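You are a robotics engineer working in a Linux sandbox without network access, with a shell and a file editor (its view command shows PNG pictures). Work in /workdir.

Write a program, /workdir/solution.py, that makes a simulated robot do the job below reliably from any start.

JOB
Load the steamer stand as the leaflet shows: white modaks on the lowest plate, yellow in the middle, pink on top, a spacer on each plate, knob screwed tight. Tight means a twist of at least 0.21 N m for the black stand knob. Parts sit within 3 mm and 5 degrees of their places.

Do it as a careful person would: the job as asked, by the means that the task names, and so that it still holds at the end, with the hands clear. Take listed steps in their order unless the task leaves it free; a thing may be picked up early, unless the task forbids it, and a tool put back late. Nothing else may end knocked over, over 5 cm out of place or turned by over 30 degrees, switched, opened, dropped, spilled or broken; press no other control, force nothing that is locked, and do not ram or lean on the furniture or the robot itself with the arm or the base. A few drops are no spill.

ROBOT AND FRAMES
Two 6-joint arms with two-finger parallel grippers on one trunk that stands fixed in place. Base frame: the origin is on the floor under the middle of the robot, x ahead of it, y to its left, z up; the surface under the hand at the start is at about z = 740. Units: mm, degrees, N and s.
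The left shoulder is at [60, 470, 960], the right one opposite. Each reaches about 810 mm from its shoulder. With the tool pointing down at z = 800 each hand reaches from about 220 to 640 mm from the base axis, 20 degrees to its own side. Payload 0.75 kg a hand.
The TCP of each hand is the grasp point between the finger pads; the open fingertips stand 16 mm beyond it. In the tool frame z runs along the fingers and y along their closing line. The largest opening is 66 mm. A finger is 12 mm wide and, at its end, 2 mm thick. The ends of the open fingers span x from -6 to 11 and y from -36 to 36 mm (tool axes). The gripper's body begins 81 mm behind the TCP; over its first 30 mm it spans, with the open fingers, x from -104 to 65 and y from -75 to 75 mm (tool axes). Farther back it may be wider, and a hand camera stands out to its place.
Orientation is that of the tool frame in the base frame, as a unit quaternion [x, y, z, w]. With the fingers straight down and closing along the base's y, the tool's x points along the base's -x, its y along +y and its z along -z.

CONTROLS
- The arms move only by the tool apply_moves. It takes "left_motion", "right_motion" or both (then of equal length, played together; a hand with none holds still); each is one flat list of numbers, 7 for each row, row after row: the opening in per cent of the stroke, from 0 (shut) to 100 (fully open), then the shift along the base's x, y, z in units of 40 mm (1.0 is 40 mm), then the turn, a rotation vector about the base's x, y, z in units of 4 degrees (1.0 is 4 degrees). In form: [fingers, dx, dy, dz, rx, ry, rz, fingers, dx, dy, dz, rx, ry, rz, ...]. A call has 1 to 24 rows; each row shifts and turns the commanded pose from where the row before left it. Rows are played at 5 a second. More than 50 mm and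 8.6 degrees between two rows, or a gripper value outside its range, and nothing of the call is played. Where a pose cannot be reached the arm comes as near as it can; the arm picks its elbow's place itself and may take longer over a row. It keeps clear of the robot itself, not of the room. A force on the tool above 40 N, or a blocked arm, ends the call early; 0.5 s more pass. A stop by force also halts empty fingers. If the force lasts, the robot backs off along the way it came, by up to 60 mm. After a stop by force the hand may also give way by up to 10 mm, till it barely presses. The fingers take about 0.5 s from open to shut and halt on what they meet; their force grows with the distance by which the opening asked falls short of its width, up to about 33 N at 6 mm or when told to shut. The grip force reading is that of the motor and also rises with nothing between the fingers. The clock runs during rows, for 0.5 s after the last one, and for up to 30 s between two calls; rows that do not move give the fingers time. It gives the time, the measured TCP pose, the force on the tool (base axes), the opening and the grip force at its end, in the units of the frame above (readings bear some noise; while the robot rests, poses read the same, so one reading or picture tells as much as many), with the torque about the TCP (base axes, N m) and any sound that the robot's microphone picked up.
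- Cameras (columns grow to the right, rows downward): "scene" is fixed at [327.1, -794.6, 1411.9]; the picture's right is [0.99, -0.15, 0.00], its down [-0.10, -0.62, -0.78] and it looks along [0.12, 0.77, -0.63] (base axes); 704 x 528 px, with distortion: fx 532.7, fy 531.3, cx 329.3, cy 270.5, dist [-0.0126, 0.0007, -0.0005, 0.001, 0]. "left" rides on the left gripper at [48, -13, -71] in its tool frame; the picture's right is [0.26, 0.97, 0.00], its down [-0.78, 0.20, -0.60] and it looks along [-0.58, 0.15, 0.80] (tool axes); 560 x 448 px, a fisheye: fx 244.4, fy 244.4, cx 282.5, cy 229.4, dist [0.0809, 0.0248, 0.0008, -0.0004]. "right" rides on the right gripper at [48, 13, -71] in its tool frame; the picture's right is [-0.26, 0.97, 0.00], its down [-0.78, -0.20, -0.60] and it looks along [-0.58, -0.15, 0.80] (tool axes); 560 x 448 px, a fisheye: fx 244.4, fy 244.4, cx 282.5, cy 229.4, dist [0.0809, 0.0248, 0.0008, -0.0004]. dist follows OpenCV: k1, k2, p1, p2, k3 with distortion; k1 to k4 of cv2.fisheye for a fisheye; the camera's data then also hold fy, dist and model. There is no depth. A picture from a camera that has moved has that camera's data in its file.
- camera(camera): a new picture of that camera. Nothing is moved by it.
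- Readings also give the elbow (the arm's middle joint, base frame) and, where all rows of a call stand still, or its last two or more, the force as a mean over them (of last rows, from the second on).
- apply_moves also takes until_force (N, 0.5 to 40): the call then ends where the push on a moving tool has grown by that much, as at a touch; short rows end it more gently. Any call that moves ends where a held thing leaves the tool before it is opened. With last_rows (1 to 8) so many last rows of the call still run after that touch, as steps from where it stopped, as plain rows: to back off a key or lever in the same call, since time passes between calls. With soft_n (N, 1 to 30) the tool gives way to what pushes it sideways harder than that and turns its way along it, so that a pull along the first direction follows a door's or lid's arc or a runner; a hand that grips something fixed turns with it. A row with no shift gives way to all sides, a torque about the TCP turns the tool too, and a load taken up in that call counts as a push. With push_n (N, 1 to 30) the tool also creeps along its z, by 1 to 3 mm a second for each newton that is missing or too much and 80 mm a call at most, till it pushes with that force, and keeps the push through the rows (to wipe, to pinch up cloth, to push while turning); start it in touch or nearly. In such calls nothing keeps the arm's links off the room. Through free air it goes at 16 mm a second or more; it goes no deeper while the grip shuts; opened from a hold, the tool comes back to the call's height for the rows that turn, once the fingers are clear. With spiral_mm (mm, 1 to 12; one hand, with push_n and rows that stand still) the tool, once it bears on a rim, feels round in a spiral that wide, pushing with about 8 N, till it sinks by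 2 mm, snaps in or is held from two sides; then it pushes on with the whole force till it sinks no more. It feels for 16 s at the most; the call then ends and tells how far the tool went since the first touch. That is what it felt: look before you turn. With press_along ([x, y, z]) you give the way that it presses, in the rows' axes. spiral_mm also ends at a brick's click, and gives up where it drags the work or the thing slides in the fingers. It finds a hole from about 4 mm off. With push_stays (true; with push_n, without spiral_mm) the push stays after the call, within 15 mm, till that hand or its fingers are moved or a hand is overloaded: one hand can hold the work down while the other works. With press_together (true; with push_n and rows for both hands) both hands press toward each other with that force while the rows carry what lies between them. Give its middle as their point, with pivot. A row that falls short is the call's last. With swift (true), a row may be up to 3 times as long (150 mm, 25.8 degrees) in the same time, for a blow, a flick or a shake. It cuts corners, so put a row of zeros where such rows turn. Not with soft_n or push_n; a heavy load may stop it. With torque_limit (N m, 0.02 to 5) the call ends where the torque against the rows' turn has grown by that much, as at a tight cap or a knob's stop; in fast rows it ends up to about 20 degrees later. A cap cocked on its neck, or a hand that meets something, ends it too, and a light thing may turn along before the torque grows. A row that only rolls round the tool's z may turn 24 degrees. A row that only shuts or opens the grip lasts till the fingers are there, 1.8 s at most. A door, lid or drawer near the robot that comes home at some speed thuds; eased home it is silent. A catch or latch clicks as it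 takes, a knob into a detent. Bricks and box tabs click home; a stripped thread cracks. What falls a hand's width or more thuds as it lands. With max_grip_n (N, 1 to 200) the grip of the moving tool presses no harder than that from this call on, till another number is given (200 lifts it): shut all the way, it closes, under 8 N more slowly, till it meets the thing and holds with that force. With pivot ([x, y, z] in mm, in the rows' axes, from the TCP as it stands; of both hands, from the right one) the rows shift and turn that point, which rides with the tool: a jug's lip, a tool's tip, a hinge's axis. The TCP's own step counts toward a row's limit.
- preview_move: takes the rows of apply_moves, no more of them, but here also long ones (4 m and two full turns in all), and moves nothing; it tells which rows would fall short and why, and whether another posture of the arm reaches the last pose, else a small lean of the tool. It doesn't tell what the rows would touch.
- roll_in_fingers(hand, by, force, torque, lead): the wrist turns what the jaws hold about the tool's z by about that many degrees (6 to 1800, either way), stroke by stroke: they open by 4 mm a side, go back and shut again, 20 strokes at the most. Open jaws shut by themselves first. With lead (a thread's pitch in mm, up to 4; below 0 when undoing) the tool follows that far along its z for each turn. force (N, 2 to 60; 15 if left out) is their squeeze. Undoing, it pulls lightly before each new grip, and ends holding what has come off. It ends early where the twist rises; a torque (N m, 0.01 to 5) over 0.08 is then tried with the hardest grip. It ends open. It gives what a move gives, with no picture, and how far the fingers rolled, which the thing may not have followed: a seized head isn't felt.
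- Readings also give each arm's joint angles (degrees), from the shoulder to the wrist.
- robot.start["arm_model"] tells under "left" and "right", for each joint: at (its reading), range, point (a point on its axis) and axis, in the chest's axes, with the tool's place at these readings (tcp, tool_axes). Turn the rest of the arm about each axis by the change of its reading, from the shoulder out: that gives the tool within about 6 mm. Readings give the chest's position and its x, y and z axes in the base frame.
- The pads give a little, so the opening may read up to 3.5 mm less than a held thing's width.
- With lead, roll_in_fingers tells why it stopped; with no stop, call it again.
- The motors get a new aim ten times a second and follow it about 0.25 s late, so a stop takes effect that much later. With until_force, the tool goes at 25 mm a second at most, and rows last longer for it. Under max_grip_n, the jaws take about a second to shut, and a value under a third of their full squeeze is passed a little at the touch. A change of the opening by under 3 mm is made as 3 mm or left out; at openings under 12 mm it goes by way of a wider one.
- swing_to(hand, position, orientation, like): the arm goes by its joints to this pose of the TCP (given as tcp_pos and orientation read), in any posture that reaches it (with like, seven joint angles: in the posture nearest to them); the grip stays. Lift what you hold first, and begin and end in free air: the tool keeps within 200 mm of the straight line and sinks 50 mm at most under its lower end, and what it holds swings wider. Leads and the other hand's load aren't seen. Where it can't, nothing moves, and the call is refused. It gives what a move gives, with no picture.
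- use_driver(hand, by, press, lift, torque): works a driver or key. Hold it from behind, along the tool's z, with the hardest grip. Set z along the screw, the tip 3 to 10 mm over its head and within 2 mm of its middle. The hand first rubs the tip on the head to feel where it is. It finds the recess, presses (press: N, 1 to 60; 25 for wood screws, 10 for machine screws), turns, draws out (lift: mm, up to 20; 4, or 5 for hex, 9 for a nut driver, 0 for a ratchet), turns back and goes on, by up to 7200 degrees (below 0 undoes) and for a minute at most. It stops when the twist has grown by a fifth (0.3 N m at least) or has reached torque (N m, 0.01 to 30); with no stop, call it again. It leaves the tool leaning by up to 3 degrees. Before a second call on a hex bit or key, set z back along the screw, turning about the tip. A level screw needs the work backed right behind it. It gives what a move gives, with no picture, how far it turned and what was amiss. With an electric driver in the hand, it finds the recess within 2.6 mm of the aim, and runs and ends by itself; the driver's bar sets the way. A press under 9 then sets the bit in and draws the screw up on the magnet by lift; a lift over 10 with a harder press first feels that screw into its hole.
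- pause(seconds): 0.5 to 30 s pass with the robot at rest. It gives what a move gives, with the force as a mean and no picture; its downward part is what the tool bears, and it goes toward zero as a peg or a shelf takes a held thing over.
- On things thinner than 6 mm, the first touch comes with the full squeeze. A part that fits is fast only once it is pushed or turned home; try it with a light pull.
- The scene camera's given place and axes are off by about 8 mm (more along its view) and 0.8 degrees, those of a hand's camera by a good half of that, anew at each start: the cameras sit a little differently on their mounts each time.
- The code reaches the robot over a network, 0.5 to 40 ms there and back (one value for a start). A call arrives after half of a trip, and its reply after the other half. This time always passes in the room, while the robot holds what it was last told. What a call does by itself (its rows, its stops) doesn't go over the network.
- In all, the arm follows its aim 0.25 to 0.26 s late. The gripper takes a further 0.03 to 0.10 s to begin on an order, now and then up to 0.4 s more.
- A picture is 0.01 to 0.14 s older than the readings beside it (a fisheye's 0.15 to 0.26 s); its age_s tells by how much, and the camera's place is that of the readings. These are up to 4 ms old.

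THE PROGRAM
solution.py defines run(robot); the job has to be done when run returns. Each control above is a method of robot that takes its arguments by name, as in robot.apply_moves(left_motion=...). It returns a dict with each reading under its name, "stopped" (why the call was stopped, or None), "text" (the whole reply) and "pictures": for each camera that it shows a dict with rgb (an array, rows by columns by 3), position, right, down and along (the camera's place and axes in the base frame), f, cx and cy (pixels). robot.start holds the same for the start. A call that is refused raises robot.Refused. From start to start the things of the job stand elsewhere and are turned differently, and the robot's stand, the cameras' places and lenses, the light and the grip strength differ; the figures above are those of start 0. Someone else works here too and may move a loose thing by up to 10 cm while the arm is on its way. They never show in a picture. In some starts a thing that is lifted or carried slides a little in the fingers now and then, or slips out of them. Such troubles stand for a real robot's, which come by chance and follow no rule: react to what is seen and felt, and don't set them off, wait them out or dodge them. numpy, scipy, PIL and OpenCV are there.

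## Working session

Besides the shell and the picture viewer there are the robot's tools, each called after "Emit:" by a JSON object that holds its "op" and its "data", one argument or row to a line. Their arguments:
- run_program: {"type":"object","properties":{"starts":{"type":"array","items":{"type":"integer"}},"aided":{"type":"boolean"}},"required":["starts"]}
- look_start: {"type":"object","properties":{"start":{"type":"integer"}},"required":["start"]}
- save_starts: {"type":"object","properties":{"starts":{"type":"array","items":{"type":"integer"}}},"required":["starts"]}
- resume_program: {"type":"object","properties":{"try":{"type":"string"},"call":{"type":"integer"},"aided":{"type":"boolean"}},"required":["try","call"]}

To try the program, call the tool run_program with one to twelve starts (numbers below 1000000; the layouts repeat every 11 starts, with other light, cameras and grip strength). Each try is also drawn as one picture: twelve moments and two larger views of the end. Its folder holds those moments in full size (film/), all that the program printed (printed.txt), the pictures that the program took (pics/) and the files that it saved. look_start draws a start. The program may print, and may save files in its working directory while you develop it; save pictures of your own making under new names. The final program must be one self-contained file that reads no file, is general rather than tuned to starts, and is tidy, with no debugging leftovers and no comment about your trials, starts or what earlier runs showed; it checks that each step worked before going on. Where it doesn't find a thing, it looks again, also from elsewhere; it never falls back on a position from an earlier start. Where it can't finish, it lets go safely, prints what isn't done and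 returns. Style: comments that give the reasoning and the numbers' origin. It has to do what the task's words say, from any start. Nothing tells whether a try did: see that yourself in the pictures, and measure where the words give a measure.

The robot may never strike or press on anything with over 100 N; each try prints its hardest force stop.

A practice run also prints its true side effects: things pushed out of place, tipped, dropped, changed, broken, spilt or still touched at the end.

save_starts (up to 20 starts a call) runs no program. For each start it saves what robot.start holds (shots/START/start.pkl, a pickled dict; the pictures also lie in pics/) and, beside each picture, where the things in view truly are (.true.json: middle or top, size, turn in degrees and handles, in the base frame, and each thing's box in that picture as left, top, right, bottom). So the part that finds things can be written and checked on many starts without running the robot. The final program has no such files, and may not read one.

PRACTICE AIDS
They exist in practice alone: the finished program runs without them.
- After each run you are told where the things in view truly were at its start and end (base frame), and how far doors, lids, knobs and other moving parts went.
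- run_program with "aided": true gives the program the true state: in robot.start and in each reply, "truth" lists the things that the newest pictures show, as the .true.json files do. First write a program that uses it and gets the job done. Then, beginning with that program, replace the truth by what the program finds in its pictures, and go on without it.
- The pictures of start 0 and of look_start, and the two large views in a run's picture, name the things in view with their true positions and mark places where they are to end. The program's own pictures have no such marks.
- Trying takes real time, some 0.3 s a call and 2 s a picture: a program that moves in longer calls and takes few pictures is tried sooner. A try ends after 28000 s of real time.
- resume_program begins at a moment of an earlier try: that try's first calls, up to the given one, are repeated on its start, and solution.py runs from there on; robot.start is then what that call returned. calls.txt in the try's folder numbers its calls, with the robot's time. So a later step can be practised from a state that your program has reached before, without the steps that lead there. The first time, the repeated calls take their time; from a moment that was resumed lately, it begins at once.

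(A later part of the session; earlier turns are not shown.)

```bash
cd /workdir && cat src/c_view.py
```

```text
# ------------------------------------------------------------------ pictures

def blur(image, sigma):
    return cv2.GaussianBlur(image, (0, 0), sigma)


def ramp(x, nought, one):
    return np.clip((x - nought) / (one - nought), 0, 1)


def sample(image, uv):
    return map_coordinates(image, [uv[..., 1], uv[..., 0]], order=1, mode='nearest')


def pixels(image, uv):
    """Like sample, for a grid of places and any number of channels."""
    return cv2.remap(image, uv.astype(np.float32), None, cv2.INTER_LINEAR, borderMode=cv2.BORDER_REPLICATE)


def peak_offset(before, peak, after):
    """Where between three samples the parabola through them has its top."""
    return np.clip(.5 * (before - after) / np.minimum(before - 2 * peak + after, -1e-9), -.5, .5)


class View:
    """A fisheye picture of a hand camera, with the joint readings at which it was taken."""

    def __init__(self, picture, build, q, opening):
        self.build, self.q, self.opening = build, q, opening
        self.rgb = picture['rgb'].astype(np.float32)
        self.gray = self.rgb.mean(2)
        self.focal = np.array([picture['f'], picture['fy']])
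        self.centre = np.array([picture['cx'], picture['cy']])
        self.dist = np.array(picture['dist'])
        self.place()

    def place(self):
        self.p, self.R = self.build.camera(self.q)[:2]

    def colours(self):
        """For each colour a map from 0 to 1. They go by log(R/G) and log(B/G), which light and
        shade leave alone: table -.2 and .1, leaf -.4 and -1, white and steel .05 and -.15,
        yellow .25 and -1.4, pink .65 and .2, brass .15 and -.8; a colour cast adds about .1."""
        rgb = blur(self.rgb, .7)
        red, blue = (np.log((rgb[..., k] + 4) / (rgb[..., 1] + 4)) for k in (0, 2))
        table = ramp(blue - red, 0, .2) * ramp(rgb[..., 2], 30, 50)
        light = rgb.max(2) / np.median(np.r_[rgb[..., 2][table > .9], np.full(3000, 140)])
        brass = ramp(red, -.2, .03) * ramp(blue, -.2, -.55)
        return {'table': table,
                'leaf': ramp(red, -.1, -.3) * ramp(blue, -.25, -.7),
                'white': (ramp(red, -.3, -.06) * ramp(red, .45, .2) * ramp(red - blue, -.15, .08)
                          * ramp(blue, -.85, -.5) * ramp(light, .4, .6)),
                'yellow': ramp(red, -.25, .15) * ramp(blue, -.4, -1),
                'pink': ramp(red, .1, .5) * ramp(blue, -.7, -.3),
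                'brass': brass,
                'black': ramp(light, .85, .5) * ramp(blue, -.55, -.25) * (1 - table * ramp(light, .3, .55))}

    def ground(self, kind):
        """What a loose part stands on: the table, or for a modak the tray's leaf as well."""
        return self.colours['table'] + (kind in MODAKS) * self.colours['leaf']

    def project(self, X):
        X = (X - self.p) @ self.R
        r = np.hypot(X[..., 0], X[..., 1]) + 1e-9
        angle = np.arctan2(r, X[..., 2])
        radius = angle * np.polyval([*self.dist[::-1], 1], np.minimum(angle, 1.6) ** 2)
        return X[..., :2] * (radius / r)[..., None] * self.focal + self.centre

    def edge(self, points, along, out):
        """Pixels of points on an edge, and the edge's normals in the picture on the side of out."""
        uv = self.project(points)
        normal = unit((self.project(points + .1 * along) - uv)[:, ::-1] * [1, -1])
        return uv, normal * np.sign(((self.project(points + .1 * out) - uv) * normal).sum(1))[:, None]

    def shows(self, points):
        """Whether points lie in the lens's circle and are not behind a finger."""
        uv, (p, R), eye = self.project(points), self.build.tool(self.q), self.build.lens()[0]
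        rays = (points - p) @ R - eye
        steps = np.minimum(np.arange(16, 125, 2.), norm(rays)[..., None] - 2)
        x, y, z = np.moveaxis(eye + unit(rays)[..., None, :] * steps[..., None], -1, 0)
        y, back = np.abs(y) - self.opening / 2, 16 - z
        wedge = (back > -1) & (y < 4 + .42 * back) & (x > -3.5 - .35 * back) & (x < 10 + .22 * back)
        knuckle = (y < 31) & (np.hypot(x - 15, back - 66) < 19)
        hidden = ((wedge | knuckle) & (y > .1 * back - .7) | (back > 95) & (x < 22)).any(-1)
        return (~hidden & np.all((uv > 4) & (uv < np.array(self.gray.shape[::-1]) - 5), -1)
                & (norm((uv - self.centre) / self.focal) < 1.12))

    def warp(self, image, points):
        return cv2.remap(image, self.project(points).astype(np.float32), None, cv2.INTER_LINEAR)

    def plan(self, image, xs, ys, z):
        """The image as seen from straight above, if all in it lay at height z."""
        return self.warp(image, np.stack([*np.meshgrid(xs, ys), np.full((len(ys), len(xs)), z)], -1))


def find_edges(cue, uv, outward, reach):
    """Looks along each normal for the steepest fall of the cue, or in a colour picture for the
    steepest change; gives the places and the falls."""
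    s = np.arange(-reach - 1.5, reach + 1.6, .5)
    profile = pixels(cue, uv[:, None] + outward[:, None] * s[:, None])
    fall = profile[:, :-4] - profile[:, 4:]
    fall = norm(fall) if fall.ndim == 3 else fall
    i, k = np.arange(len(uv)), 1 + (fall[:, 1:-1] * (1 - .3 * (s[3:-3] / reach) ** 2)).argmax(1)
    offset = s[k + 2] + .5 * peak_offset(fall[i, k - 1], fall[i, k], fall[i, k + 1])
    is_peak = (fall[i, k] >= fall[i, k - 1]) & (fall[i, k] >= fall[i, k + 1])
    return uv + outward * offset[:, None], fall[i, k] * is_peak


def peaks(score, least, width):
    """Row and column of each local top of a map, the highest first."""
    found = np.argwhere((score > least) & (score == cv2.dilate(score, np.ones((width, width)))))
    return found[np.argsort(-score[tuple(found.T)])]


class Fit:
    """A thing's pose as one view shows it, kept in the camera's frame. good tells which of the
    matches agree with it."""

    def __init__(self, view, p, R, covariance, good):
        self.view, self.good, self.doubt = view, good, 1.
        self.local_p, self.local_R = (p - view.p) @ view.R, view.R.T @ R
        axes = np.kron(np.eye(2), view.R)
        self.covariance = axes.T @ covariance @ axes

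    def pose(self):
        self.view.place()
        return self.view.p + self.view.R @ self.local_p, self.view.R @ self.local_R

    def in_tool(self):
        lens_p, lens_R = self.view.build.lens()
        return lens_p + lens_R @ self.local_p, lens_R @ self.local_R

    def scatter(self):
        """The pose's covariance in the room's axes."""
        axes = np.kron(np.eye(2), self.view.R)
        return axes @ self.covariance @ axes.T


def spread(*deviations, axes=np.eye(3)):
    """The covariance of a pose: mm along and degrees about the given axes."""
    axes = np.kron(np.eye(2), axes)
    return axes @ np.diag(np.square(deviations, dtype=float)) @ axes.T


def align(view, p, R, prior, match, reaches, swell=1e-3, shift=0.):
    """Shifts and turns a model till it lies on the picture.

    match(p, R, reach) gives model points, for each a direction in the picture, the pixel where
    it was found and that pixel's uncertainty. prior is the covariance of the given pose. Blur
    may swell or shrink a whole outline by about swell pixels; that is fitted too, lest it pass
    for a change of distance. The search begins at the given pose plus shift.
    """
    p0, R0, prior, grown = p, R, np.linalg.inv(block_diag(prior, swell ** 2)), 0.
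    p = p + shift
    for reach in reaches:
        points, direction, found, sigma = match(p, R, reach)
        if len(points) < 8:
            return None
        for _ in range(3):
            arms = points @ R.T
            uv = view.project(p + arms)
            slope = np.column_stack([((view.project(p + arms + .01 * e) - uv) * direction).sum(1) / .01
                                     for e in np.eye(3)])
            J = np.column_stack([slope, np.cross(arms, slope) * DEG, np.ones(len(uv))]) / sigma[:, None]
            gap = ((found - uv) * direction).sum(1) - grown
            weight = 1 / (1 + (gap / np.maximum(1.5 * sigma, reach / 3)) ** 2)
            information = J.T @ (J * weight[:, None]) + prior
            step = np.linalg.solve(information, J.T @ (weight * gap / sigma)
                                   + prior @ np.r_[p0 - p, rotvec(R0 @ R.T), -grown])
            p, R, grown = p + step[:3], turn(step[3:6]) @ R, grown + step[6]
    return Fit(view, p, R, np.linalg.inv(information)[:6, :6], np.abs(gap) < 2 * sigma)


# ------------------------------------------------------------------- fingers
# Three edges of the finger on the +y side, with the jaws shut, as triangulated from pictures at
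# several openings: first point, last point and a direction that leads into the finger.

FINGER_EDGES = np.array([[[8.6, 3.9, 13], [13.5, 13.6, -10], [-1, 0, 0]],
                         [[-2.9, .7, 13], [-11, 3, -10], [.3, 1, 0]],
                         [[0, .45, 16], [6, .45, 16], [0, 1, -.5]]])


def fit_fingers(views):
    """The tool's pose in its own camera. In the mean of several pictures the dark fingers stand
    out against a room that averages to grey."""
    view, gray = views[-1], blur(np.mean([view.gray for view in views], 0), .5)
    share = np.linspace(0, 1, 14)[:, None, None]
    first, last, inward = FINGER_EDGES.transpose(1, 0, 2)
    points, along, inward = (np.vstack([part, part * [1, -1, 1]]) for part in (
        (first + share * (last - first) + [0, view.opening / 2, 0]).reshape(-1, 3),
        np.tile(unit(last - first), (len(share), 1)), np.tile(inward, (len(share), 1))))

    def match(p, R, reach):
        uv, outward = view.edge(points @ R.T + p, along @ R.T, -inward @ R.T)
        found, fall = find_edges(-gray, uv, outward, reach)
        ok = fall > 12
        return points[ok], outward[ok], found[ok], np.full(ok.sum(), .4)

    view.place()
    p, R = view.build.tool(view.q)
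    outward = view.edge(points @ R.T + p, along @ R.T, -inward @ R.T)[1]
    shifts = np.array(list(itertools.product(np.arange(-14, 14.1, 1.75), repeat=3)))
    uv = view.project(points @ R.T + p + shifts[:, None])
    contrast = np.minimum(sample(gray, uv + 3 * outward) - sample(gray, uv - 3 * outward), 50).mean(1)
    fit = align(view, p + shifts[contrast.argmax()], R, spread(8, 8, 8, .5, .5, .5), match, (5, 3, 2, 1.5))
    return fit if fit and fit.good.sum() > .6 * len(points) else None


# --------------------------------------------------------------------- parts
# Every part is round about its own z, with its origin in the middle of its underside. Outlines
# are (radius, height) pairs, measured in close pictures; steps are the columns that cover it.

class Kind:
    def __init__(self, name, colour, outline, steps, floor=TABLE, rough=.15):
        self.name, self.colour, self.steps, self.floor, self.rough = name, colour, steps, floor, rough
        self.radius, self.height = np.max(outline, 0)
        self.middle = UP * self.height / 2
        self.cloud = np.vstack([ring(r, z, 48) for r, z in outline])
        self.underside = np.vstack([ring(r, 0, int(r / 2) + 1) for r in np.arange(self.radius, 0, -12)])


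ROD_RADIUS, ROD_TOP, BOSS_TOP, TRAY_FLOOR = 4., TABLE + 200, TABLE + 30, TABLE + 4
MODAK_OUTLINE = [(12.5, 0), (15, 2), (17, 5), (18.4, 9), (18.8, 14), (18.2, 19), (16.5, 23.5), (1.2, 40)]
MODAKS = [Kind(colour + ' modak', colour, MODAK_OUTLINE, [(19, 23), (13, 32), (6, 40)], TRAY_FLOOR, .4)
          for colour in ('white', 'yellow', 'pink')]
PLATE = Kind('plate', 'leaf', [(81, 0), (81, 7), (10.5, 20)], [(81, 8), (11, 20)])
SPACER = Kind('spacer', 'brass', [(11, 0), (11, 31.3), (10.3, 32)], [(11, 32)])
KNOB = Kind('knob', 'black', [(15.5, 0), (16.2, 1), (16.2, 21), (13.5, 24.5)], [(17, 25)])
STAND = Kind('stand', 'white', [(69.5, 7.5)], [(70, 15), (18, 30), (ROD_RADIUS, 200)])
KINDS = [PLATE, STAND, SPACER, KNOB, *MODAKS]

# A plate's x runs through one of its four leaf-lined cups; between them lie rows of steam holes.
PLATE_FACE, CUP_RADIUS, CUP_RIM = 4., 21.9, 3.2
CUPS = ring(50., PLATE_FACE, 4)
HOLES = np.array([r * toward(45 + 90 * k + side) + PLATE_FACE * UP for k in range(4)
                  for r, side in ((28, 0), (40, 0), (52, 0), (72, 0), (64, 6.875), (64, -6.875))])


def silhouette(view, kind, p, R, squeeze=1., n=64):
    """Points round a part's outline (its own frame), their pixels and outward normals."""
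    cloud = kind.cloud * [1, squeeze, 1]
    rays = cloud - (view.p - p) @ R
    ahead = unit(rays.mean(0))
    flat = rays @ np.linalg.svd(ahead[None])[2][1:].T / (rays @ ahead)[:, None]
    loop = cv2.convexHull(flat.astype(np.float32), returnPoints=False)[:, 0]
    loop = np.r_[loop, loop[0]]
    length = np.r_[0, np.cumsum(norm(np.diff(flat[loop], axis=0)))]
    points, onward = (np.column_stack([np.interp((np.arange(n) + shift) / n * length[-1], length, c)
                                       for c in cloud[loop].T]) for shift in (.5, .7))
    return points, *view.edge(points @ R.T + p, (onward - points) @ R.T, (points - kind.middle) @ R.T)


def fit_solid(view, kind, p, R, prior, reach=5., squeeze=1.):
    """Fits a part's outline, which may be reach mm off and squeezed along its own y. The outline
    is first tried as a whole all over the plane in which its place is least known, so that no
    stray edge catches it. seen is the part of it that is in view, share how much of that fits,
    free how much has bare ground outside, and fill how much inside has the right colour."""
    cue, scale = view.colours[kind.colour], view.focal[0] / norm(p + R @ kind.middle - view.p)
    sigma = .45 + kind.rough * scale
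    points, _, outward = silhouette(view, kind, p, R, squeeze)
    shown = view.shows(points @ R.T + p)
    if shown.sum() < 8:
        return None
    t = np.linspace(-reach, reach, 2 * int(reach * max(scale, 1) / 1.2) + 1)
    shifts = np.array(list(itertools.product(t, t))) @ np.linalg.eigh(prior[:3, :3])[1][:, 1:].T
    uv, step = view.project(points[shown] @ R.T + p + shifts[:, None]), outward[shown] * (1 + sigma)
    inside, outside = (pixels(view.rgb, uv + way * step) for way in (-1, 1))
    own, beyond = (pixels(cue, uv + 1.5 * way * step) for way in (-1, 1))
    contrast = np.minimum(norm(np.log((inside + 10) / (outside + 10))) / .5, 1)
    score = (own * contrast + (own - beyond) / 2).mean(1) - .05 * (norm(shifts) / reach) ** 2

    def match(p, R, reach):
        points, uv, outward = silhouette(view, kind, p, R, squeeze)
        found, fall = find_edges(view.rgb, uv, outward, reach)
        ok = view.shows(points @ R.T + p) & (fall > 12) & (sample(cue, found - 2.5 * outward) > .4)
        return points[ok], outward[ok], found[ok], np.full(ok.sum(), sigma)

    fit = align(view, p, R, prior, match, np.array([2.5, 2, 1.5, 1]) + sigma, .3 + sigma / 2, shifts[score.argmax()])
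    if fit:
        p, R = fit.pose()
        points, uv, outward = silhouette(view, kind, p, R, squeeze)
        inner = np.vstack([kind.middle + (points - kind.middle) * k for k in (.4, .8)]) @ R.T + p
        shown = view.shows(points @ R.T + p) + 1e-6
        fit.seen, fit.share = shown.mean(), fit.good.sum() / max(shown.sum(), 1)
        fit.fill = np.average(sample(cue, view.project(inner)), weights=view.shows(inner) + 1e-6)
        fit.free = np.average(sample(view.ground(kind), uv + outward * (2.5 + 2 * scale)), weights=shown)
    return fit


def spots(view, kind, around, radius, pitch=2.5):
    """Places where a patch of the part's colour and size stands free."""
    size, z = kind.radius + kind.height / 5, kind.floor + kind.height / 2
    t = np.arange(-int(size / pitch) - 5, int(size / pitch) + 6) * pitch
    r = np.hypot(t, t[:, None])
    disc, rim = r < .9 * kind.radius, (r > size + 2) & (r < size + 12)
    xs, ys = (np.arange(c - radius - t[-1], c + radius + t[-1], pitch) for c in around[:2])
    score = cv2.filter2D(view.plan(view.colours[kind.colour], xs, ys, z), -1,
                         (disc / disc.sum() - rim / rim.sum()).astype(np.float32))
    places = [np.array([xs[i], ys[j], kind.floor]) for j, i in peaks(score, .4, len(t) // 2)]
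    return [p for p in places if norm(p[:2] - around[:2]) < radius and view.shows(p + kind.middle)]


def plate_candidates(view, around, radius, heights, pitch=4.):
    """Places where four green spots stand round a bare middle: the fourth harmonic of the green
    on a ring finds them at any turn, and its phase is that turn."""
    X, Y = np.meshgrid(*[np.arange(-92, 93, pitch)] * 2)
    r, a = np.hypot(X, Y), np.arctan2(Y, X)
    cups = norm(np.stack([X, Y], -1)[:, :, None] - CUPS[:, :2]).min(-1) < CUP_RADIUS
    band, bare = (r > 30) & (r < 70), (r < 24) | (r > 78) & (r < 92)
    wave = band * np.exp(4j * a) / np.sum(cups * band * np.cos(4 * a))
    xs, ys = (np.arange(c - radius - 92, c + radius + 93, pitch) for c in around[:2])
    found, best = [], []
    for z in heights:
        plan = view.plan(view.colours['leaf'], xs, ys, z + PLATE_FACE + CUP_RIM)
        real, imaginary, stray = (cv2.filter2D(plan, -1, kernel.astype(np.float32))
                                  for kernel in (wave.real, wave.imag, bare / bare.sum()))
        score = np.hypot(real, imaginary) - 2 * stray
        found += [(score[j, i], np.array([xs[i], ys[j], z]), rz(bearing([real[j, i], imaginary[j, i]]) / 4))
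                  for j, i in peaks(score, .4, 21)]
    for _, p, R in sorted(found, key=lambda item: -item[0]):
        if norm(p[:2] - around[:2]) < radius and all(
                norm(unit(p - view.p) - unit(other - view.p)) * norm(p - view.p) > 40 for other, _ in best):
            best.append((p, R))
    return best


def find_holes(view, p, R, reach):
    """Each hole is sought in a patch of the plate's own plane, where it is a dark 3 mm spot from
    any side, up to reach pixels or half as many mm off. Gives the holes found, their pixels and
    the uncertainty of these."""
    t = np.arange(-7, 7.1, .5)
    patch = np.stack([*np.meshgrid(t, t), np.zeros((len(t), len(t)))], -1)
    holes = HOLES[view.shows(HOLES @ R.T + p)]
    if not len(holes):
        return []
    uv = view.project((holes[:, None, None] + patch) @ R.T + p)
    gray = cv2.remap(view.gray, uv.reshape(-1, len(t), 2).astype(np.float32), None,
                     cv2.INTER_CUBIC).reshape(uv.shape[:3])
    fine, wide = (np.exp(-.5 * ((t[:, None] - t) / sigma) ** 2) for sigma in (1., 2.2))
    fine, wide = (G @ gray @ G.T / np.outer(G.sum(1), G.sum(1)) for G in (fine, wide))
    darks, mid, found = (wide - fine) / (wide + 10), len(t) // 2, []
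    for hole, dark, shade, at in zip(holes, darks, gray, uv):
        near = (norm(at - at[mid, mid]) < reach + .5) & (norm(patch) < 4) | (norm(patch) < reach / 2)
        j, i = np.unravel_index(np.where(near, dark, -1).argmax(), dark.shape)
        around = shade[np.abs(norm(patch - patch[j, i]) - 3.2) < .3]
        if dark[j, i] >= max(.012, dark[j - 1:j + 2, i - 1:i + 2].max()) and around.min() > .6 * around.max() > 20:
            shift = .5 * np.array([peak_offset(*dark[j, i - 1:i + 2]), peak_offset(*dark[j - 1:j + 2, i]), 0])
            size = norm(at[mid, mid + 1] - at[mid, mid]) + norm(at[mid + 1, mid] - at[mid, mid])
            found.append((hole, view.project(R @ (hole + patch[j, i] + shift) + p),
                          np.hypot(.12 + .004 / dark[j, i], .06 * size)))
    return found


def fit_plate(view, p, R, prior, reach=10., by_cups=True):
    """The cups' outlines, which may be reach pixels off, bring the model close; the holes, found
    to 0.2 px, make it exact. holes counts those that fit. In a flat view the steel rings mirror
    the leaves and mislead; from a good guess the holes alone then do better."""
    green, radial = view.colours['leaf'], np.tile(ring(1, 0, 36), (4, 1))
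    rims, holes = np.repeat(CUPS, 36, 0) + CUP_RIM * UP + CUP_RADIUS * radial, []

    def match(p, R, reach):
        uv, outward = view.edge(rims @ R.T + p, np.cross(UP, radial) @ R.T, radial @ R.T)
        found, fall = find_edges(green, uv, outward, reach)
        ok = (view.shows(rims @ R.T + p) & (fall > .15) & (sample(green, found - 2 * outward) > .5)
              & (sample(view.gray, found + 2.5 * outward) > 40) & (by_cups or reach < 4))
        holes[:] = find_holes(view, p, R, reach) if reach < 4 or not by_cups else []
        blurred = .4 + .4 * view.focal[0] / norm(rims[ok] @ R.T + p - view.p)
        points = [rims[ok]] + [[hole, hole] for hole, _, _ in holes]
        direction = [outward[ok]] + [np.eye(2)] * len(holes)
        found = [found[ok]] + [[spot, spot] for _, spot, _ in holes]
        sigma = [blurred * (1 if len(holes) < 5 else 5)] + [[s, s] for _, _, s in holes]
        return np.vstack(points), np.vstack(direction), np.vstack(found), np.concatenate(sigma)

    fit = align(view, p, R, prior, match, (reach, max(reach * .6, 4), max(reach * .3, 4), 3.5, 2.5, 2, 1.5))
    if fit:
        fit.holes = fit.good[len(fit.good) - 2 * len(holes):].reshape(-1, 2).all(1).sum()
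    return fit


def detect(view, kind, radius=400.):
    """Fits of all parts of a kind that stand free within radius of the place under the camera."""
    if kind is PLATE:
        fits = [fit_plate(view, p, R, spread(20, 20, 2, 1, 1, 10))
                for p, R in plate_candidates(view, view.p, radius, [TABLE])]
        return [fit for fit in fits if fit and fit.holes >= 8]
    fits = [fit_solid(view, kind, p, np.eye(3), spread(10, 10, 1, .1, .1, .1), 14)
            for p in spots(view, kind, view.p, radius)]
    return [fit for fit in fits if fit and fit.seen > .6 and fit.share > .27 and fit.free > .7
            and fit.fill > (.9 if kind is STAND else .65)]


def sight_rod(view, p, low, reach=10., pitch=.2):
    """The upright plane through the camera in which the rod stands, as (normal, offset), or None.
    The chrome takes any colour, so it is told by two long edges its width apart."""
    view.place()
    across = np.cross(UP, unit(at_height(p - view.p, 0)))
    s, width = np.arange(-reach - 6, reach + 6, pitch), int(2 * ROD_RADIUS / pitch)
    axis = at_height(p, 0) + np.arange(low, ROD_TOP - 1.5, .7)[:, None] * UP
    rows = axis[view.shows(axis + 6 * across) & view.shows(axis - 6 * across)]
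    if len(rows) < 10:
        return None
    strip = cv2.GaussianBlur(view.warp(view.rgb, rows[:, None] + s[:, None] * across), (0, 0), 1.2, sigmaY=3)
    edges = np.sqrt(norm(np.gradient(strip, axis=1))).mean(0) ** 2
    score = np.sqrt(edges[:-width] * edges[width:])
    k = 1 + score[1:-1].argmax()
    if score[k] < 1.3 * score[np.abs(np.arange(len(score)) - k) > 1.5 / pitch].max():
        return None
    centre = p + across * (s[k] + ROD_RADIUS + pitch * peak_offset(*score[k - 1:k + 2]))
    normal = np.cross(UP, unit(at_height(centre - view.p, 0)))[:2]
    return normal, normal @ centre[:2]
```

```bash
cd /workdir && cat src/d_survey.py src/e_plan.py src/f_room.py
```

```text
# --------------------------------------------------------------- calibration

class Mark:
    """A plate at rest on the table: x, y, z and its turn about the vertical."""

    def __init__(self, fit):
        p, R = fit.pose()
        self.x = np.array([p[0], p[1], TABLE, bearing(R[:, 0])])
        self.guess = self.x.copy()


class Survey:
    """Finds both arms' errors and the places of the plates together, by least squares over all
    sightings so far: a plate at rest has to come out at one place from every view."""

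    VIEW_SCATTER = np.diag([.3, .3, .3, .08, .08, .08]) ** 2   # play that no reading shows

    def __init__(self, builds):
        self.builds, self.views, self.marks = builds, {}, []
        self.fingers = {}

    def add(self, fit, within=80.):
        p = fit.pose()[0]
        mark = min(self.marks, key=lambda mark: norm(mark.x[:2] - p[:2]), default=None)
        if mark is None or norm(mark.x[:2] - p[:2]) >= within:
            mark = Mark(fit)
            self.marks.append(mark)
        self.views.setdefault(fit.view, []).append((mark, fit))

    def split_moved(self, view):
        """A plate that does not fit its mark at all has been moved, and gets a new one."""
        for mark, fit in [sighting for sighting in self.views[view] if sighting[1].chi > 40]:
            self.views[view].remove((mark, fit))
            fit.doubt = 1.
            self.add(fit, 0)
            self.solve(3)

    def equations(self, view, sightings, slot, size):
        """The gaps between sightings and marks, their slopes and covariance, for one view."""
        eye, axes, slope = view.build.camera(view.q)
        both, gaps, J, G, blocks = np.kron(np.eye(2), axes), [], [], [], []
        for mark, fit in sightings:
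            arm, seen_R = axes @ fit.local_p, axes @ fit.local_R
            yaw = mark.x[3] + 90 * np.round((bearing(seen_R[:, 0]) - mark.x[3]) / 90)
            carry = np.block([[np.eye(3), -skew(arm) * DEG], [np.zeros((3, 3)), np.eye(3)]])
            row = np.zeros((6, size))
            row[:, slot[view.build]] = carry @ slope
            row[:, slot[mark]] = -np.eye(6)[:, [0, 1, 2, 5]]
            gaps.append(np.r_[eye + arm - mark.x[:3], rotvec(seen_R @ rz(-yaw))])
            blocks.append(both @ fit.covariance @ both.T)
            J.append(row)
            G.append(carry)
        return gaps, J, G, blocks

    def solve(self, rounds=2):
        owners, slot, size = self.builds + self.marks, {}, 0
        for owner in owners:
            slot[owner] = slice(size, size + len(owner.x))
            size += len(owner.x)
        mean, weight = np.zeros(size), np.zeros(size)
        for build in self.builds:
            weight[slot[build]] = build.SPREAD ** -2.
        for mark in self.marks:
            mean[slot[mark]], weight[slot[mark]] = mark.guess, np.array([1e3, 1e3, .3, 1e3]) ** -2
        for _ in range(rounds):
            x = np.concatenate([owner.x for owner in owners])
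            H, g = np.diag(weight), weight * (mean - x)
            for build, fit in self.fingers.items():
                p, R = fit.in_tool()
                J = np.zeros((6, size))
                J[:, slot[build]][:, 11:17] = np.block([[np.eye(3), -skew(p - build.lens()[0]) * DEG],
                                                        [np.zeros((3, 3)), np.eye(3)]])
                WJ = J / np.array([[.3], [.3], [.4], [.5], [.5], [.25]]) ** 2
                H += J.T @ WJ
                g -= WJ.T @ np.r_[p, rotvec(R)]
            for view, sightings in self.views.items():
                gaps, J, G, blocks = self.equations(view, sightings, slot, size)
                C = block_diag(*[block * fit.doubt for block, (_, fit) in zip(blocks, sightings)])
                C += np.vstack(G) @ self.VIEW_SCATTER @ np.vstack(G).T
                WJ = np.linalg.solve(C, np.vstack(J))
                H += np.vstack(J).T @ WJ
                g -= WJ.T @ np.concatenate(gaps)
                view.equations = gaps, J, G, blocks
            step = np.linalg.solve(H, g)
            for owner in owners:
                owner.x += step[slot[owner]]
            # A sighting that stays far off its mark counts for less in the next round.
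            for view, sightings in self.views.items():
                for (_, fit), gap, row, carry, block in zip(sightings, *view.equations):
                    left = gap + row @ step
                    fit.chi = left @ np.linalg.solve(block + carry @ self.VIEW_SCATTER @ carry.T, left) / len(left)
                    fit.doubt = max(1., fit.chi / 3) ** 2


# ------------------------------------------------------------------ planning
# Obstacles are upright columns (x, y, radius, top); the hand is a cloud of points.

def box_points(x, y, z, pitch=12.):
    """Points on the faces of a box, given by its three spans."""
    axes = [np.linspace(low, high, int(np.ceil((high - low) / pitch)) + 1) for low, high in (x, y, z)]
    grid = np.stack(np.meshgrid(*axes), -1).reshape(-1, 3)
    return grid[np.any((grid == grid.min(0)) | (grid == grid.max(0)), 1)]


def finger_points():
    """The finger on the +y side with the jaws shut: a wedge that widens and thickens from its tip."""
    points = []
    for back in (0, 5, 10, 16, 23, 31, 40, 50, 60, 70, 82, 94):
        across = np.linspace(max(-2.5 - .35 * back, -30), 9 + .22 * back, 2 + back // 14)
        points += [(x, y, 16 - back) for x in across
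                   for y in np.linspace(.1 * back, min(2.5 + .42 * back, 27), 2 + back // 40)]
    return np.array(points)


def hand_points(side):
    """Rail, motor, wrist, the housing on the -x side and the fisheye on its stalk (tool frame)."""
    y = -13 if side == 'left' else 13
    return np.vstack([box_points((-21, 21), (-76, 76), (-105, -80)),
                      box_points((-32, 24), (-21, 21), (-146, -105), 15),
                      box_points((-33, 33), (-33, 33), (-230, -146), 22),
                      box_points((-106, -32), (-22, 22), (-146, -101), 15),
                      box_points((43, 66), (y - 13, y + 13), (-100, -77)),
                      box_points((20, 40), (y - 6, y + 6), (-106, -88))])


FINGER, HANDS = finger_points(), {side: hand_points(side) for side in SHOULDER}
TRUNK_FRONT, TRUNK_TOP = 215., 855.   # the robot's own base beside the table, with 15 mm to spare


def hand_shape(side, opening, carried=()):
    finger = FINGER + [0, opening / 2, 0]
    return np.vstack([HANDS[side], finger, finger * [1, -1, 1], np.reshape(carried, (-1, 3))])


def gap(points, columns):
    """The least distance from the points to the columns and the robot's base, up to 40 mm."""
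    least = np.maximum(points[:, 0] - TRUNK_FRONT, points[:, 2] - TRUNK_TOP).min()
    columns = np.reshape(columns, (-1, 4))
    low, high, reach = points.min(0), points.max(0), columns[:, 2:3] + 40
    near = columns[np.all((columns[:, :2] + reach > low[:2]) & (columns[:, :2] - reach < high[:2]), 1)
                   & (columns[:, 3] + 40 > low[2])]
    if len(near):
        x, y, z = points[points[:, 2] < near[:, 3].max() + 40].T[:, :, None]
        out, over = np.hypot(x - near[:, 0], y - near[:, 1]) - near[:, 2], z - near[:, 3]
        least = np.where((out > 0) & (over > 0), np.hypot(out, over), np.maximum(out, over)).min(initial=least)
    return min(least, 40.)


def strain(q):
    """How bad a posture is: nought for an easy one, one at the edge of what works. Near full
    stretch friction reads as a large force, a straight wrist cannot be steered, and folded up
    the arm meets its own base."""
    if q is None:
        return np.inf
    excess = [(60 - q[2]) / 24, (q[2] - 130) / 18, (q[1] - 60) / 9.5, (28 - q[4]) / 19, (q[4] - 108) / 14,
              (abs(q[3]) - 145) / 23, (abs(q[5]) - 145) / 23]
    return max(0, *excess) ** 2


def hardship(arm, p, R, rise, shape, columns):
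    """How bad it is to come straight down by rise to a pose: one is the edge of what works, be
    it by strain or by coming within 4 mm of something."""
    cost = max(strain(arm.build.joints(p + z * UP, R)) for z in np.linspace(0, rise, 2 + int(rise / 70)))
    return cost if cost > 1 else cost + (max(0, 16 - gap(shape @ R.T + p, columns)) / 12) ** 2


def route(arm, goal, columns, shape, margin=22.):
    """Joint waypoints to the goal that keep hand and forearm clear: the shortest way through
    places above the start and the goal and through postures with the arm drawn in."""
    def room(q):
        p, R, points, axes = arm.build.chain(q)
        forearm = np.linspace(points[2], points[3], 12)[:, None] + np.outer([-30, 0, 30], axes[1]) - 40 * UP
        cloud = np.vstack([shape @ R.T + p, *forearm])
        return min(gap(cloud, columns), cloud[:, 2].min() - TABLE)

    def lifted(q):
        """Postures above q and to its sides, drawn in toward the shoulder where the arm is too short."""
        p, R = arm.build.tool(q)
        inward = unit(at_height(SHOULDER[arm.side] - p, 0))
        for z, aside in itertools.product((830, 900, 985, 1030), (0, -45, 45)):
            for back in (0, 25, 50, 90) if z > p[2] + 20 else ():
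                above = arm.build.joints(at_height(p, z) + back * inward + aside * np.cross(UP, inward), R)
                if strain(above) < 1.5 and np.abs(above - q).max() < 150:
                    yield above
                    break

    def clear(a, b):
        # Close to its ends the way may be as tight as they are.
        for q in np.linspace(a, b, int(np.abs((b - a) / [1, 1, 1.5, 4, 3, 5]).max()) + 2)[1:]:
            p = arm.build.tool(q)[0]
            if room(q) < min(margin, *(least - 2 + norm(p - end) / 6 for end, least in ends)):
                return False
        return True

    ends = [(arm.build.tool(q)[0], room(q)) for q in (arm.q, goal)]
    drawn_in = [np.r_[swing, bend, q[3:]] for q in (arm.q, goal) for bend in ((0, 90), (-25, 105))
                for swing in (arm.q[0], goal[0], 0)]
    nodes = [goal, arm.q, *lifted(arm.q), *lifted(goal), *drawn_in]
    length = norm((np.array(nodes)[:, None] - nodes) * [8, 8, 6, 2, 3, 1]) + 10
    queue, reached = [(0., 0., [1, 1])], set()
    while queue:
        _, so_far, way = heapq.heappop(queue)
        if way[-1] in reached or not clear(nodes[way[-2]], nodes[way[-1]]):
            continue
        if way[-1] == 0:
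            return [nodes[k] for k in way[1:]]
        reached.add(way[-1])
        for k, more in enumerate(length[way[-1]]):
            heapq.heappush(queue, (so_far + more + length[k, 0], so_far + more, way + [k]))
    if margin > 12:
        return route(arm, goal, columns, shape, margin - 7)
    raise Trouble(f'the {arm.side} arm finds no free way')


# ------------------------------------------------------- what stands where

class Thing:
    def __init__(self, kind, p, R=np.eye(3)):
        self.kind, self.p, self.R = kind, p, R

    def columns(self):
        return [[*self.p[:2], radius, self.p[2] + top] for radius, top in self.kind.steps]


def refit(view, kind, p, R, prior, reach, squeeze=1.):
    """A part's pose from a close view, given one that may be reach mm off; or None."""
    if kind is PLATE:
        far = np.clip(reach * view.focal[0] / norm(p - view.p), 6, 16)
        fits = [fit_plate(view, p, R, prior, *way) for way in ((5, False), (min(far, 12), False), (far, True))]
        return max((fit for fit in fits if fit and fit.holes >= 5), key=lambda fit: fit.holes, default=None)
    fit = fit_solid(view, kind, p, R, prior, reach, squeeze)
    return fit if fit and fit.seen > .25 and fit.share > .25 and fit.fill > .6 else None


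class Room:
    """The two arms and what is known of the things around them."""

    # x, y, heading and tilt of the hand for views from above its half of the table; the first
    # is also where it waits. The right arm's are the mirror image.
    OVERVIEW = [(320, 400, -15, 0), (520, 400, -8, 15), (510, 150, -35, 15), (340, 110, -52, 5)]
    OVERVIEW_HEIGHT = ROD_TOP + 65

    def __init__(self, robot):
        self.robot = robot
        self.left, self.right = self.arms = [Arm(robot, side) for side in SHOULDER]
        self.loose, self.loaded, self.overviews = [], [], []

    def all(self, kind):
        return [thing for thing in self.loose if thing.kind is kind]

    def columns(self, *without):
        """Till the stand is found, anything may be as high as its rod."""
        unknown = [] if self.all(STAND) else [[0, 0, 2000, ROD_TOP]]
        return unknown + [column for thing in self.loose + self.loaded if thing not in without
                          for column in thing.columns()]

    def shape(self, arm):
        carried = arm.held.kind.underside @ arm.hold[1].T + arm.hold[0] if arm.held else ()
        return hand_shape(arm.side, arm.opening, carried)

    def go(self, arm, p, R, margin=22.):
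        if arm.adrift:
            arm.anchor()
        arm.sweep(route(arm, arm.joints(p, R), self.columns(), self.shape(arm), margin))

    def go_over(self, arm, x, y, heading, tilt):
        mirror = 1 if arm is self.left else -1
        self.go(arm, np.array([x, mirror * y, self.OVERVIEW_HEIGHT]), pointing(mirror * heading, tilt))

    def park(self, arm):
        self.go_over(arm, *self.OVERVIEW[0])

    def overview(self, arm, shift=(0, 0, 0, 0)):
        views = []
        for place in self.OVERVIEW:
            self.go_over(arm, *np.add(place, shift))
            views.append(arm.look())
        return views

    def note(self, view):
        """Brings the map up to date: drops what the view shows to be gone, adds what it shows."""
        view.place()
        self.overviews.append(view)
        for thing in list(self.loose):
            inside = thing.p + thing.kind.middle + ring(.6 * thing.kind.radius, 0, 12)
            inside = inside[view.shows(inside)]
            if (len(inside) > 5 and norm((thing.p - view.p)[:2]) < 400
                    and sample(view.ground(thing.kind), view.project(inside)).mean() > .4):
                self.loose.remove(thing)
        stack = [column for thing in self.loaded for column in thing.columns()]
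        for kind in KINDS:
            for fit in detect(view, kind):
                p, R = fit.pose()
                clash = [thing for thing in self.loose
                         if norm((thing.p - p)[:2]) < .8 * (thing.kind.radius + kind.radius)]
                if (gap(np.linspace(view.p, p + kind.middle, 40), stack) < 0
                        or any(KINDS.index(thing.kind) < min(KINDS.index(kind), 2) for thing in clash)):
                    continue
                thing = next((thing for thing in clash if thing.kind is kind), Thing(kind, p))
                thing.p, thing.R = at_height(p, kind.floor), rz(bearing(R[:, 0]))
                self.loose = [other for other in self.loose if other not in clash] + [thing]

    def search(self, arm, shift=(0, 0, 0, 0)):
        for view in self.overview(arm, shift):
            self.note(view)

    def find(self, arm, kind):
        """The loose parts of a kind; if none is known, it is looked for from two sets of places."""
        for shift in (0, 0, 0, 0), (-25, 50, 30, 0):
            if not self.all(kind):
                self.search(arm, shift)
        if not self.all(kind):
            raise Trouble(f'no {kind.name} is in sight')
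        return self.all(kind)

    # The readings put a hand centimetres off its true place, so both arms are first calibrated
    # on the plates, whose holes give a full pose in every view.

    def calibrate(self, survey, view):
        view.place()
        known = sum(other.build is view.build for other in survey.views) > 2
        for p, R in plate_candidates(view, view.p, 520, TABLE + np.array([0] if known else [-30, 0, 30])):
            fit = fit_plate(view, p, R, spread(30, 30, 30, 6, 6, 10))
            if fit and fit.holes >= 16:
                survey.add(fit)
        if view in survey.views:
            survey.solve(3)
            survey.split_moved(view)

    def plate_view(self, arm, plate, distance, heading, tilt, roll):
        """A hand pose that has the plate in view above the fingers, leaning further if need be."""
        lens_p, lens_R = arm.build.lens()
        for more in range(0, 45, 5):
            R = pointing(bearing(plate - SHOULDER[arm.side]) + heading * (1 - more / 50), tilt + more, roll)
            p = plate - (distance + 2 * more) * unit(R @ lens_R @ [0, -.3, 1]) - R @ lens_p
            if strain(arm.build.joints(p, R)) < .8 and gap(self.shape(arm) @ R.T + p, self.columns()) > 35:
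                return p, R
        return None

    def survey(self):
        survey, views = Survey([arm.build for arm in self.arms]), []
        for arm in self.arms:
            self.park(arm)
        for arm in self.arms:
            views += self.overview(arm)
            self.park(arm)
            fingers = fit_fingers(views[-4:])
            if fingers:
                survey.fingers[arm.build] = fingers
            for view in views[-4:]:
                self.calibrate(survey, view)
        for view in views:
            self.note(view)
        if not survey.marks:
            raise Trouble('no plate is in sight')
        for arm in self.arms:
            wanted = [(0, 230, 0, 10, 0), (0, 220, 35, 35, 0), (0, 220, -35, 35, 0),
                      (0, 240, 0, 15, 90), (0, 240, 0, 15, -90), (0, 240, 0, 20, 150)]
            for rank, *wish in wanted + [(1, 200, 0, 30, 0), (2, 200, 0, 30, 0)] * (arm is self.left):
                plates = sorted((plate.p for plate in self.all(PLATE)), key=lambda p: norm(p - SHOULDER[arm.side]))
                pose = rank < len(plates) and self.plate_view(arm, plates[rank], *wish)
                if pose:
                    self.go(arm, *pose, 35)
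                    views.append(arm.look())
                    self.calibrate(survey, views[-1])
                    self.note(views[-1])
            self.park(arm)
        self.loose, self.overviews = [], []
        for view in views:
            self.note(view)
        return survey
```

```bash
cd /workdir && cat dev/z_dev.py dev/e9.py dev/util.py dev/t35.py; ls runs/020_start0 | head -30
```

```text
# ================================================================= development only
import pickle, base64, sys, time, traceback, zlib
np.set_printoptions(precision=1, suppress=True, linewidth=220)
class Dev:
    log, calls, clock, truth, gauge, job, fits = [], 0, 0, [], None, None, []
class Proxy:
    def __init__(s, r): s.r, s.start, s.Refused = r, r.start, r.Refused
    def __getattr__(s, name):
        def call(**k):
            Dev.calls += 1
            rep = getattr(s.r, name)(**k); Dev.clock = rep.get('clock', Dev.clock); Dev.last = rep
            if 'truth' in rep: t = rep['truth']; Dev.truth = t if isinstance(t, list) else sum(t.values(), [])
            if rep.get('stopped') or name in ('roll_in_fingers',): say('  !!', name, rep.get('stopped'), [l for l in rep['text'].split('\n') if not l.startswith(('left', 'right', 'chest', 'clock', 'truth'))][:6])
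            return rep
        return call
TRACE = open('trace.txt', 'w')
def say(*a): print(f'[{Dev.calls} {Dev.clock:.0f}s]', *a, file=TRACE, flush=True)
def caller(n=2):
    f = sys._getframe(n); out = []
    while f and len(out) < 2:
        if f.f_code.co_name not in ('wrapped', '<listcomp>', 'refit_'): out.append(f.f_code.co_name)
        f = f.f_back
    return '<'.join(out)
def true_near(kind, p):
    if Dev.gauge is None or not Dev.truth: return ''
    w = 'foot' if kind is STAND else kind.name
    T = [(rz(Dev.gauge[0]) @ np.array(t['centre'], float) + Dev.gauge[1] - UP * t['size'][2] / 2, t) for t in Dev.truth if w in t['name']]
    if not T: return ''
    c, t = min(T, key=lambda ct: norm(ct[0] - p)); return f'| est-true {p - c} tilt {t.get("tilt")}'
_look = Arm.look
def look(s):
    v = _look(s); v.n = Dev.calls; pic = dict(Dev.last['pictures'][s.side]); pic['rgb'] = None
    Dev.log.append(dict(n=v.n, tag=caller(), side=s.side, pic=pic, q=s.q.copy(), opening=s.opening, build=dict(s.build.__dict__, x=s.build.x.copy()), truth=Dev.truth)); return v
Arm.look = look
_refit = refit
def refit_(view, kind, p, R, prior, reach, *a):
    f = _refit(view, kind, p, R, prior, reach, *a); Dev.fits.append((view.n, kind.name, p, R, prior, reach, caller()))
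    if not f: say('  ', caller(), kind.name, 'NO FIT', p, true_near(kind, p)); return f
    q, Q = f.pose(); d = np.r_[q - p, rotvec(Q @ R.T)]
    say('  ', caller(), kind.name, q, 'lean %.1f' % lean(Q), 'd', d, f'holes {f.holes}' if kind is PLATE else f'seen {f.seen:.2f} share {f.share:.2f} fill {f.fill:.2f}', *(['hold', f.in_tool()[0]] if 'hold' in caller() else []), true_near(kind, q)); return f
refit = refit_
_settle = Arm.settle
def settle(s, p, R, tolerance=(.7, 1.5, 1., 2.), point=np.zeros(3), tries=8):
    n = Dev.calls; ok = _settle(s, p, R, tolerance, point, tries); say('   settle', ok, Dev.calls - n, s.miss(p, R, point)); return ok
Arm.settle = settle
_sink = Arm.sink
def sink(s, d, *a):
    z = s.pose()[0]; _sink(s, d, *a); say('   sink %.1f' % d, *a, s.pose()[0] - z, 'F', s.reply[s.side + '_contact_force'])
Arm.sink = sink
_fingers = Arm.fingers
def fingers(s, width, *a, **k):
    w = _fingers(s, width, *a, **k)
    if width < 34: say('   shut', w, s.reply[s.side + '_gripper_force'], 'q', s.q.round())
    return w
Arm.fingers = fingers
_sight_rod = sight_rod
def sight_rod(view, p, low, *a):
    r = _sight_rod(view, p, low, *a); say('   rod', None if r is None else '%.2f at %.0f' % (r[1] - r[0] @ p[:2], bearing(r[0]))); return r
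def true_cup(thing):
    try:
        W = lambda t: rz(Dev.gauge[0]) @ np.array(t['centre'], float) + Dev.gauge[1]
        m = min((t for t in Dev.truth if 'modak' in t['name']), key=lambda t: norm(W(t) - thing.p - 20 * UP)); P = min((t for t in Dev.truth if 'plate' in t['name']), key=lambda t: norm(W(t) - thing.p))
        d = (np.array(m['centre'], float) - P['centre']) @ rz(bearing(Dev.job.top_plate().R[:, 0]) + wrap(P['yaw'] + 45 - bearing(Dev.job.top_plate().R[:, 0]), 90)); d = d - [0, 0, 10]
        return f"TRUE {min(d - CUPS, key=norm)} tilt {m['tilt']}"
    except Exception as e: return ''
def traced(name):
    f = getattr(Job, name)
    def wrapped(s, *a, **k):
        say(name, *[getattr(x, 'name', None) or getattr(x, 'side', None) or (f'{x.kind.name} {x.p}' if isinstance(x, Thing) else ('h%.0f t%.0f' % (bearing(np.cross(x[:, 1], UP)), 180 - lean(x)) if np.shape(x) == (3, 3) else '')) for x in a])
        r = f(s, *a, **k)
        if isinstance(r, np.ndarray): say(' ->', name, r, *([true_cup(a[0])] if name == 'carry_modak' else []))
        return r
    setattr(Job, name, wrapped)
for name in 'bring_stand thread fill carry_modak take set_aside locate_rod search screw_knob recover'.split():
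    if hasattr(Job, name): traced(name)
def show_map(job):
    for kind in KINDS: say('map', kind.name, len(job.all(kind)), *[t.p[:2].round() for t in job.all(kind)])
def set_gauge(job, truth):
    M = np.array([t.p[:2] for t in job.all(PLATE)]); P = [t['centre'] for t in truth if 'plate' in t['name']]
    if len(M) < 2 or not P: return
    T = np.array([min(P, key=lambda c: norm(m - c[:2]))[:2] for m in M], float); a, b = T - T.mean(0), M - M.mean(0)
    ang = np.degrees(np.arctan2((a[:, 0] * b[:, 1] - a[:, 1] * b[:, 0]).sum(), (a * b).sum())); Dev.gauge = (ang, np.r_[M.mean(0), 0] - rz(ang) @ np.r_[T.mean(0), 0]); say('gauge %.2f' % ang, Dev.gauge[1])
def checkpoint(job, step):
    pack = lambda t: t and (t.kind.name, t.p, t.R)
    st = dict(step=step, calls=Dev.calls, gauge=Dev.gauge, loose=[pack(t) for t in job.loose], loaded=[pack(t) for t in job.loaded],
              arms=[dict({k: v for k, v in a.__dict__.items() if k not in ('robot', 'reply', 'build', 'held', 'origin')}, build=a.build.__dict__, held=pack(a.held)) for a in job.arms])
    open(f'state_{step}.py', 'w').write('STATE = %r\n' % base64.b64encode(pickle.dumps(st))); say('CHECKPOINT', step)
def restore(robot, text):
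    st = pickle.loads(base64.b64decode(text)); K = {k.name: k for k in KINDS}; un = lambda t: t and Thing(K[t[0]], t[1], t[2])
    job = Job.__new__(Job); job.robot = robot; job.loose, job.loaded, job.overviews, job.arms = [un(t) for t in st['loose']], [un(t) for t in st['loaded']], [], []
    Dev.calls, Dev.gauge = st['calls'], st['gauge']; rep = robot.start if 'left_opening' in robot.start and 'left_joint angles' in robot.start else robot.pause(seconds=.5)
    for d in st['arms']:
        a = Arm.__new__(Arm); a.__dict__.update(d); a.robot = robot; a.build = Build.__new__(Build); a.build.__dict__.update(d['build']); a.held = un(d['held']); a.adrift = d.get('adrift', False); a.note(rep); job.arms.append(a)
    job.left, job.right = job.arms; return job, st['step']
def dev_save(): pickle.dump(dict(log=Dev.log, fits=Dev.fits), open('log.pkl', 'wb'))
def run(robot):
    robot = Proxy(robot); job, first = restore(robot, STATE) if robot.start['clock'] > 1 else (Job(robot), 0); Dev.job = job
    def survey():
        S = job.survey(); show_map(job); set_gauge(job, sum((e['truth'] for e in Dev.log), []))
        say('chi', np.percentile([f.chi for L in S.views.values() for m, f in L], [50, 75, 90, 100]), len(S.marks), [a.build in S.fingers for a in job.arms])
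    steps = [survey, job.bring_stand]
    for kind in MODAKS: steps += [lambda: job.thread(PLATE), lambda: job.thread(SPACER), lambda: job.park(job.left)] + [lambda kind=kind: job.fill(kind)] + [lambda: job.park(job.right)]
    steps += [job.screw_knob]
    try:
        for k, step in list(enumerate(steps))[first:LAST]:
            for n in range(3):
                try: step(); break
                except Trouble as e:
                    say('TROUBLE', e); print(k, Dev.calls, e); robot.camera(camera='scene')
                    if n == 2: raise
                    job.recover()
            checkpoint(job, k + 1)
    except Exception: traceback.print_exc(file=TRACE); print('FAILED', traceback.format_exc().split('\n')[-2]); robot.camera(camera='scene')
    finally: dev_save(); TRACE.flush()
LAST = 99
import pickle, sys, base64, json, time
sys.path.insert(0,'/workdir/dev')
from lib import *
from cam import zoom, dots, save
np.set_printoptions(precision=2, suppress=True, linewidth=200)
def views(run, n):
    start=pickle.load(open(f'/workdir/shots/{n}/start.pkl','rb')); out=[]
    for tag,h,rep,q,op,x in pickle.load(open(f'/workdir/runs/{run}/log.pkl','rb')):
        if h=='scene': continue
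        b=Build(h,start); b.x=x; v=View(rep['pictures'][h],b,q,op); v.tag=tag; t=rep.get('truth',[]); v.truth=t if isinstance(t,list) else sum(t.values(),[]); out.append(v)
    return out
def side(v,p,w=30,lo=-8,hi=48,k=12):
    """picture rectified on the vertical plane through p that faces the camera"""
    d=unit(at_height(p-v.p,0)); e=np.cross(d,UP); s=np.arange(-w*k,w*k+1)/k; z=np.arange(hi*k,lo*k-1,-1)/k
    X=p+s[None,:,None]*e+z[:,None,None]*UP
    im=cv2.remap(v.rgb,v.project(X).astype(np.float32),None,cv2.INTER_CUBIC).clip(0,255).astype(np.uint8)
    for i in range(-w,w+1,5):
        for j in range(0,hi,5): cv2.circle(im,((i+w)*k,(hi-j)*k),1,(255,0,0),-1)
    return im
import glob
def rundir(run): return glob.glob(f'/workdir/runs/{run}*')[0]
def logged(run):
    d=rundir(run); L=pickle.load(open(d+'/log.pkl','rb')); V={}
    files=sorted((f for f in glob.glob(d+'/pics/*.png') if 'scene' not in f),key=lambda f:int(f.split('/')[-1].split('_')[0]))[-len(L['log']):]
    for e,f in zip(L['log'],files):
        pic=dict(e['pic'],rgb=cv2.imread(f)[...,::-1].copy())
        b=Build.__new__(Build); b.__dict__.update(e['build']); v=View(pic,b,e['q'],e['opening']); v.tag,v.truth,v.n=e['tag'],e['truth'],e['n']; V[e['n']]=v
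    K={k.name:k for k in KINDS}
    return V,[(V[f[0]],K[f[1]],*f[2:]) for f in L['fits']]
def overlay(v,kind,p,R,col=(255,0,0),im=None,k=1.5):
    box=(0,0,560,448)
    if im is None: im=zoom(v.rgb.astype(np.uint8),box,k)
    if kind is PLATE: X=np.vstack([HOLES,np.repeat(CUPS,36,0)+CUP_RIM*UP+CUP_RADIUS*np.tile(ring(1,0,36),(4,1))])@R.T+p
    else: X=silhouette(v,kind,p,R)[0]@R.T+p
    dots(im,v.project(X[v.shows(X)]),box,k,col,1.2); return im
def grid(ims,c=2):
    ims=ims+[ims[0]*0]*(-len(ims)%c); save('/workdir/v/m.png',np.vstack([np.hstack(ims[i:i+c]) for i in range(0,len(ims),c)]))
def load_state(path):
    d={}; exec(open(path).read(),d); st=pickle.loads(base64.b64decode(d['STATE'])); K={k.name:k for k in KINDS}; un=lambda t:t and Thing(K[t[0]],t[1],t[2])
    job=Job.__new__(Job); job.loose,job.loaded,job.overviews,job.arms=[un(t) for t in st['loose']],[un(t) for t in st['loaded']],[],[]
    for d in st['arms']:
        a=Arm.__new__(Arm); a.__dict__.update(d); a.build=Build.__new__(Build); a.build.__dict__.update(d['build']); a.held=un(d['held']); job.arms.append(a)
    job.left,job.right=job.arms; return job
# every view of a plate with modaks on it: their offsets from the cups in the plate's frame
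from util import *
import lib
def cases(run):
    V,F=logged(run); out=[]; placed=[]
    for v,kind,p,R,prior,reach,tag in F:
        if kind is PLATE and 'see_plate' in tag:
            f=refit(v,kind,p,R,prior,reach)
            if not f: continue
            cur=(v,*f.pose()); 
            for k,cup,z in placed:
                if abs(z-p[2])<10: out.append((*cur,k,cup))
        if kind in MODAKS and tag.startswith('carry_modak'):
            cup=int(norm((p-cur[1])@cur[2]-CUPS).argmin()); placed.append((kind,cup,cur[1][2])); out.append((*cur,kind,cup))
    return out
def measure(C,dz=0,show=False):
    res={}
    for v,P,Q,kind,cup in C:
        p=P+Q@(CUPS[cup]+dz*UP); ray=unit(p+15*UP-v.p)
        held=v.build.tool(v.q)[0]
        f=fit_solid(v,kind,p,Q,spread(3,3,.2,.3,.3,.3),6)
        if not f or f.seen<.9 or f.fill<.9: continue
        e=(f.pose()[0]-p)@Q; r=unit(at_height(ray@Q,0))
        res.setdefault((kind.name,cup),[]).append((v.n,np.degrees(np.arccos(-ray[2])),norm(p-v.p),e[:2],r[:2],f.share))
    return res
if __name__=='__main__':
    C=cases(sys.argv[1]); res=measure(C)
    for k,L in res.items():
        m=np.median([x[3] for x in L],0); print(k,m)
        for n,a,d,e,r,s in L: print('    %d ang %.0f dist %.0f'%(n,a,d),e,'along %.2f across %.2f share %.2f'%((e-m)@r,(e-m)@[-r[1],r[0]],s))
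calls.txt
film
film.png
log.pkl
pics
printed.txt
solution.py
state_10.py
state_6.py
state_7.py
state_8.py
state_9.py
trace.txt
```

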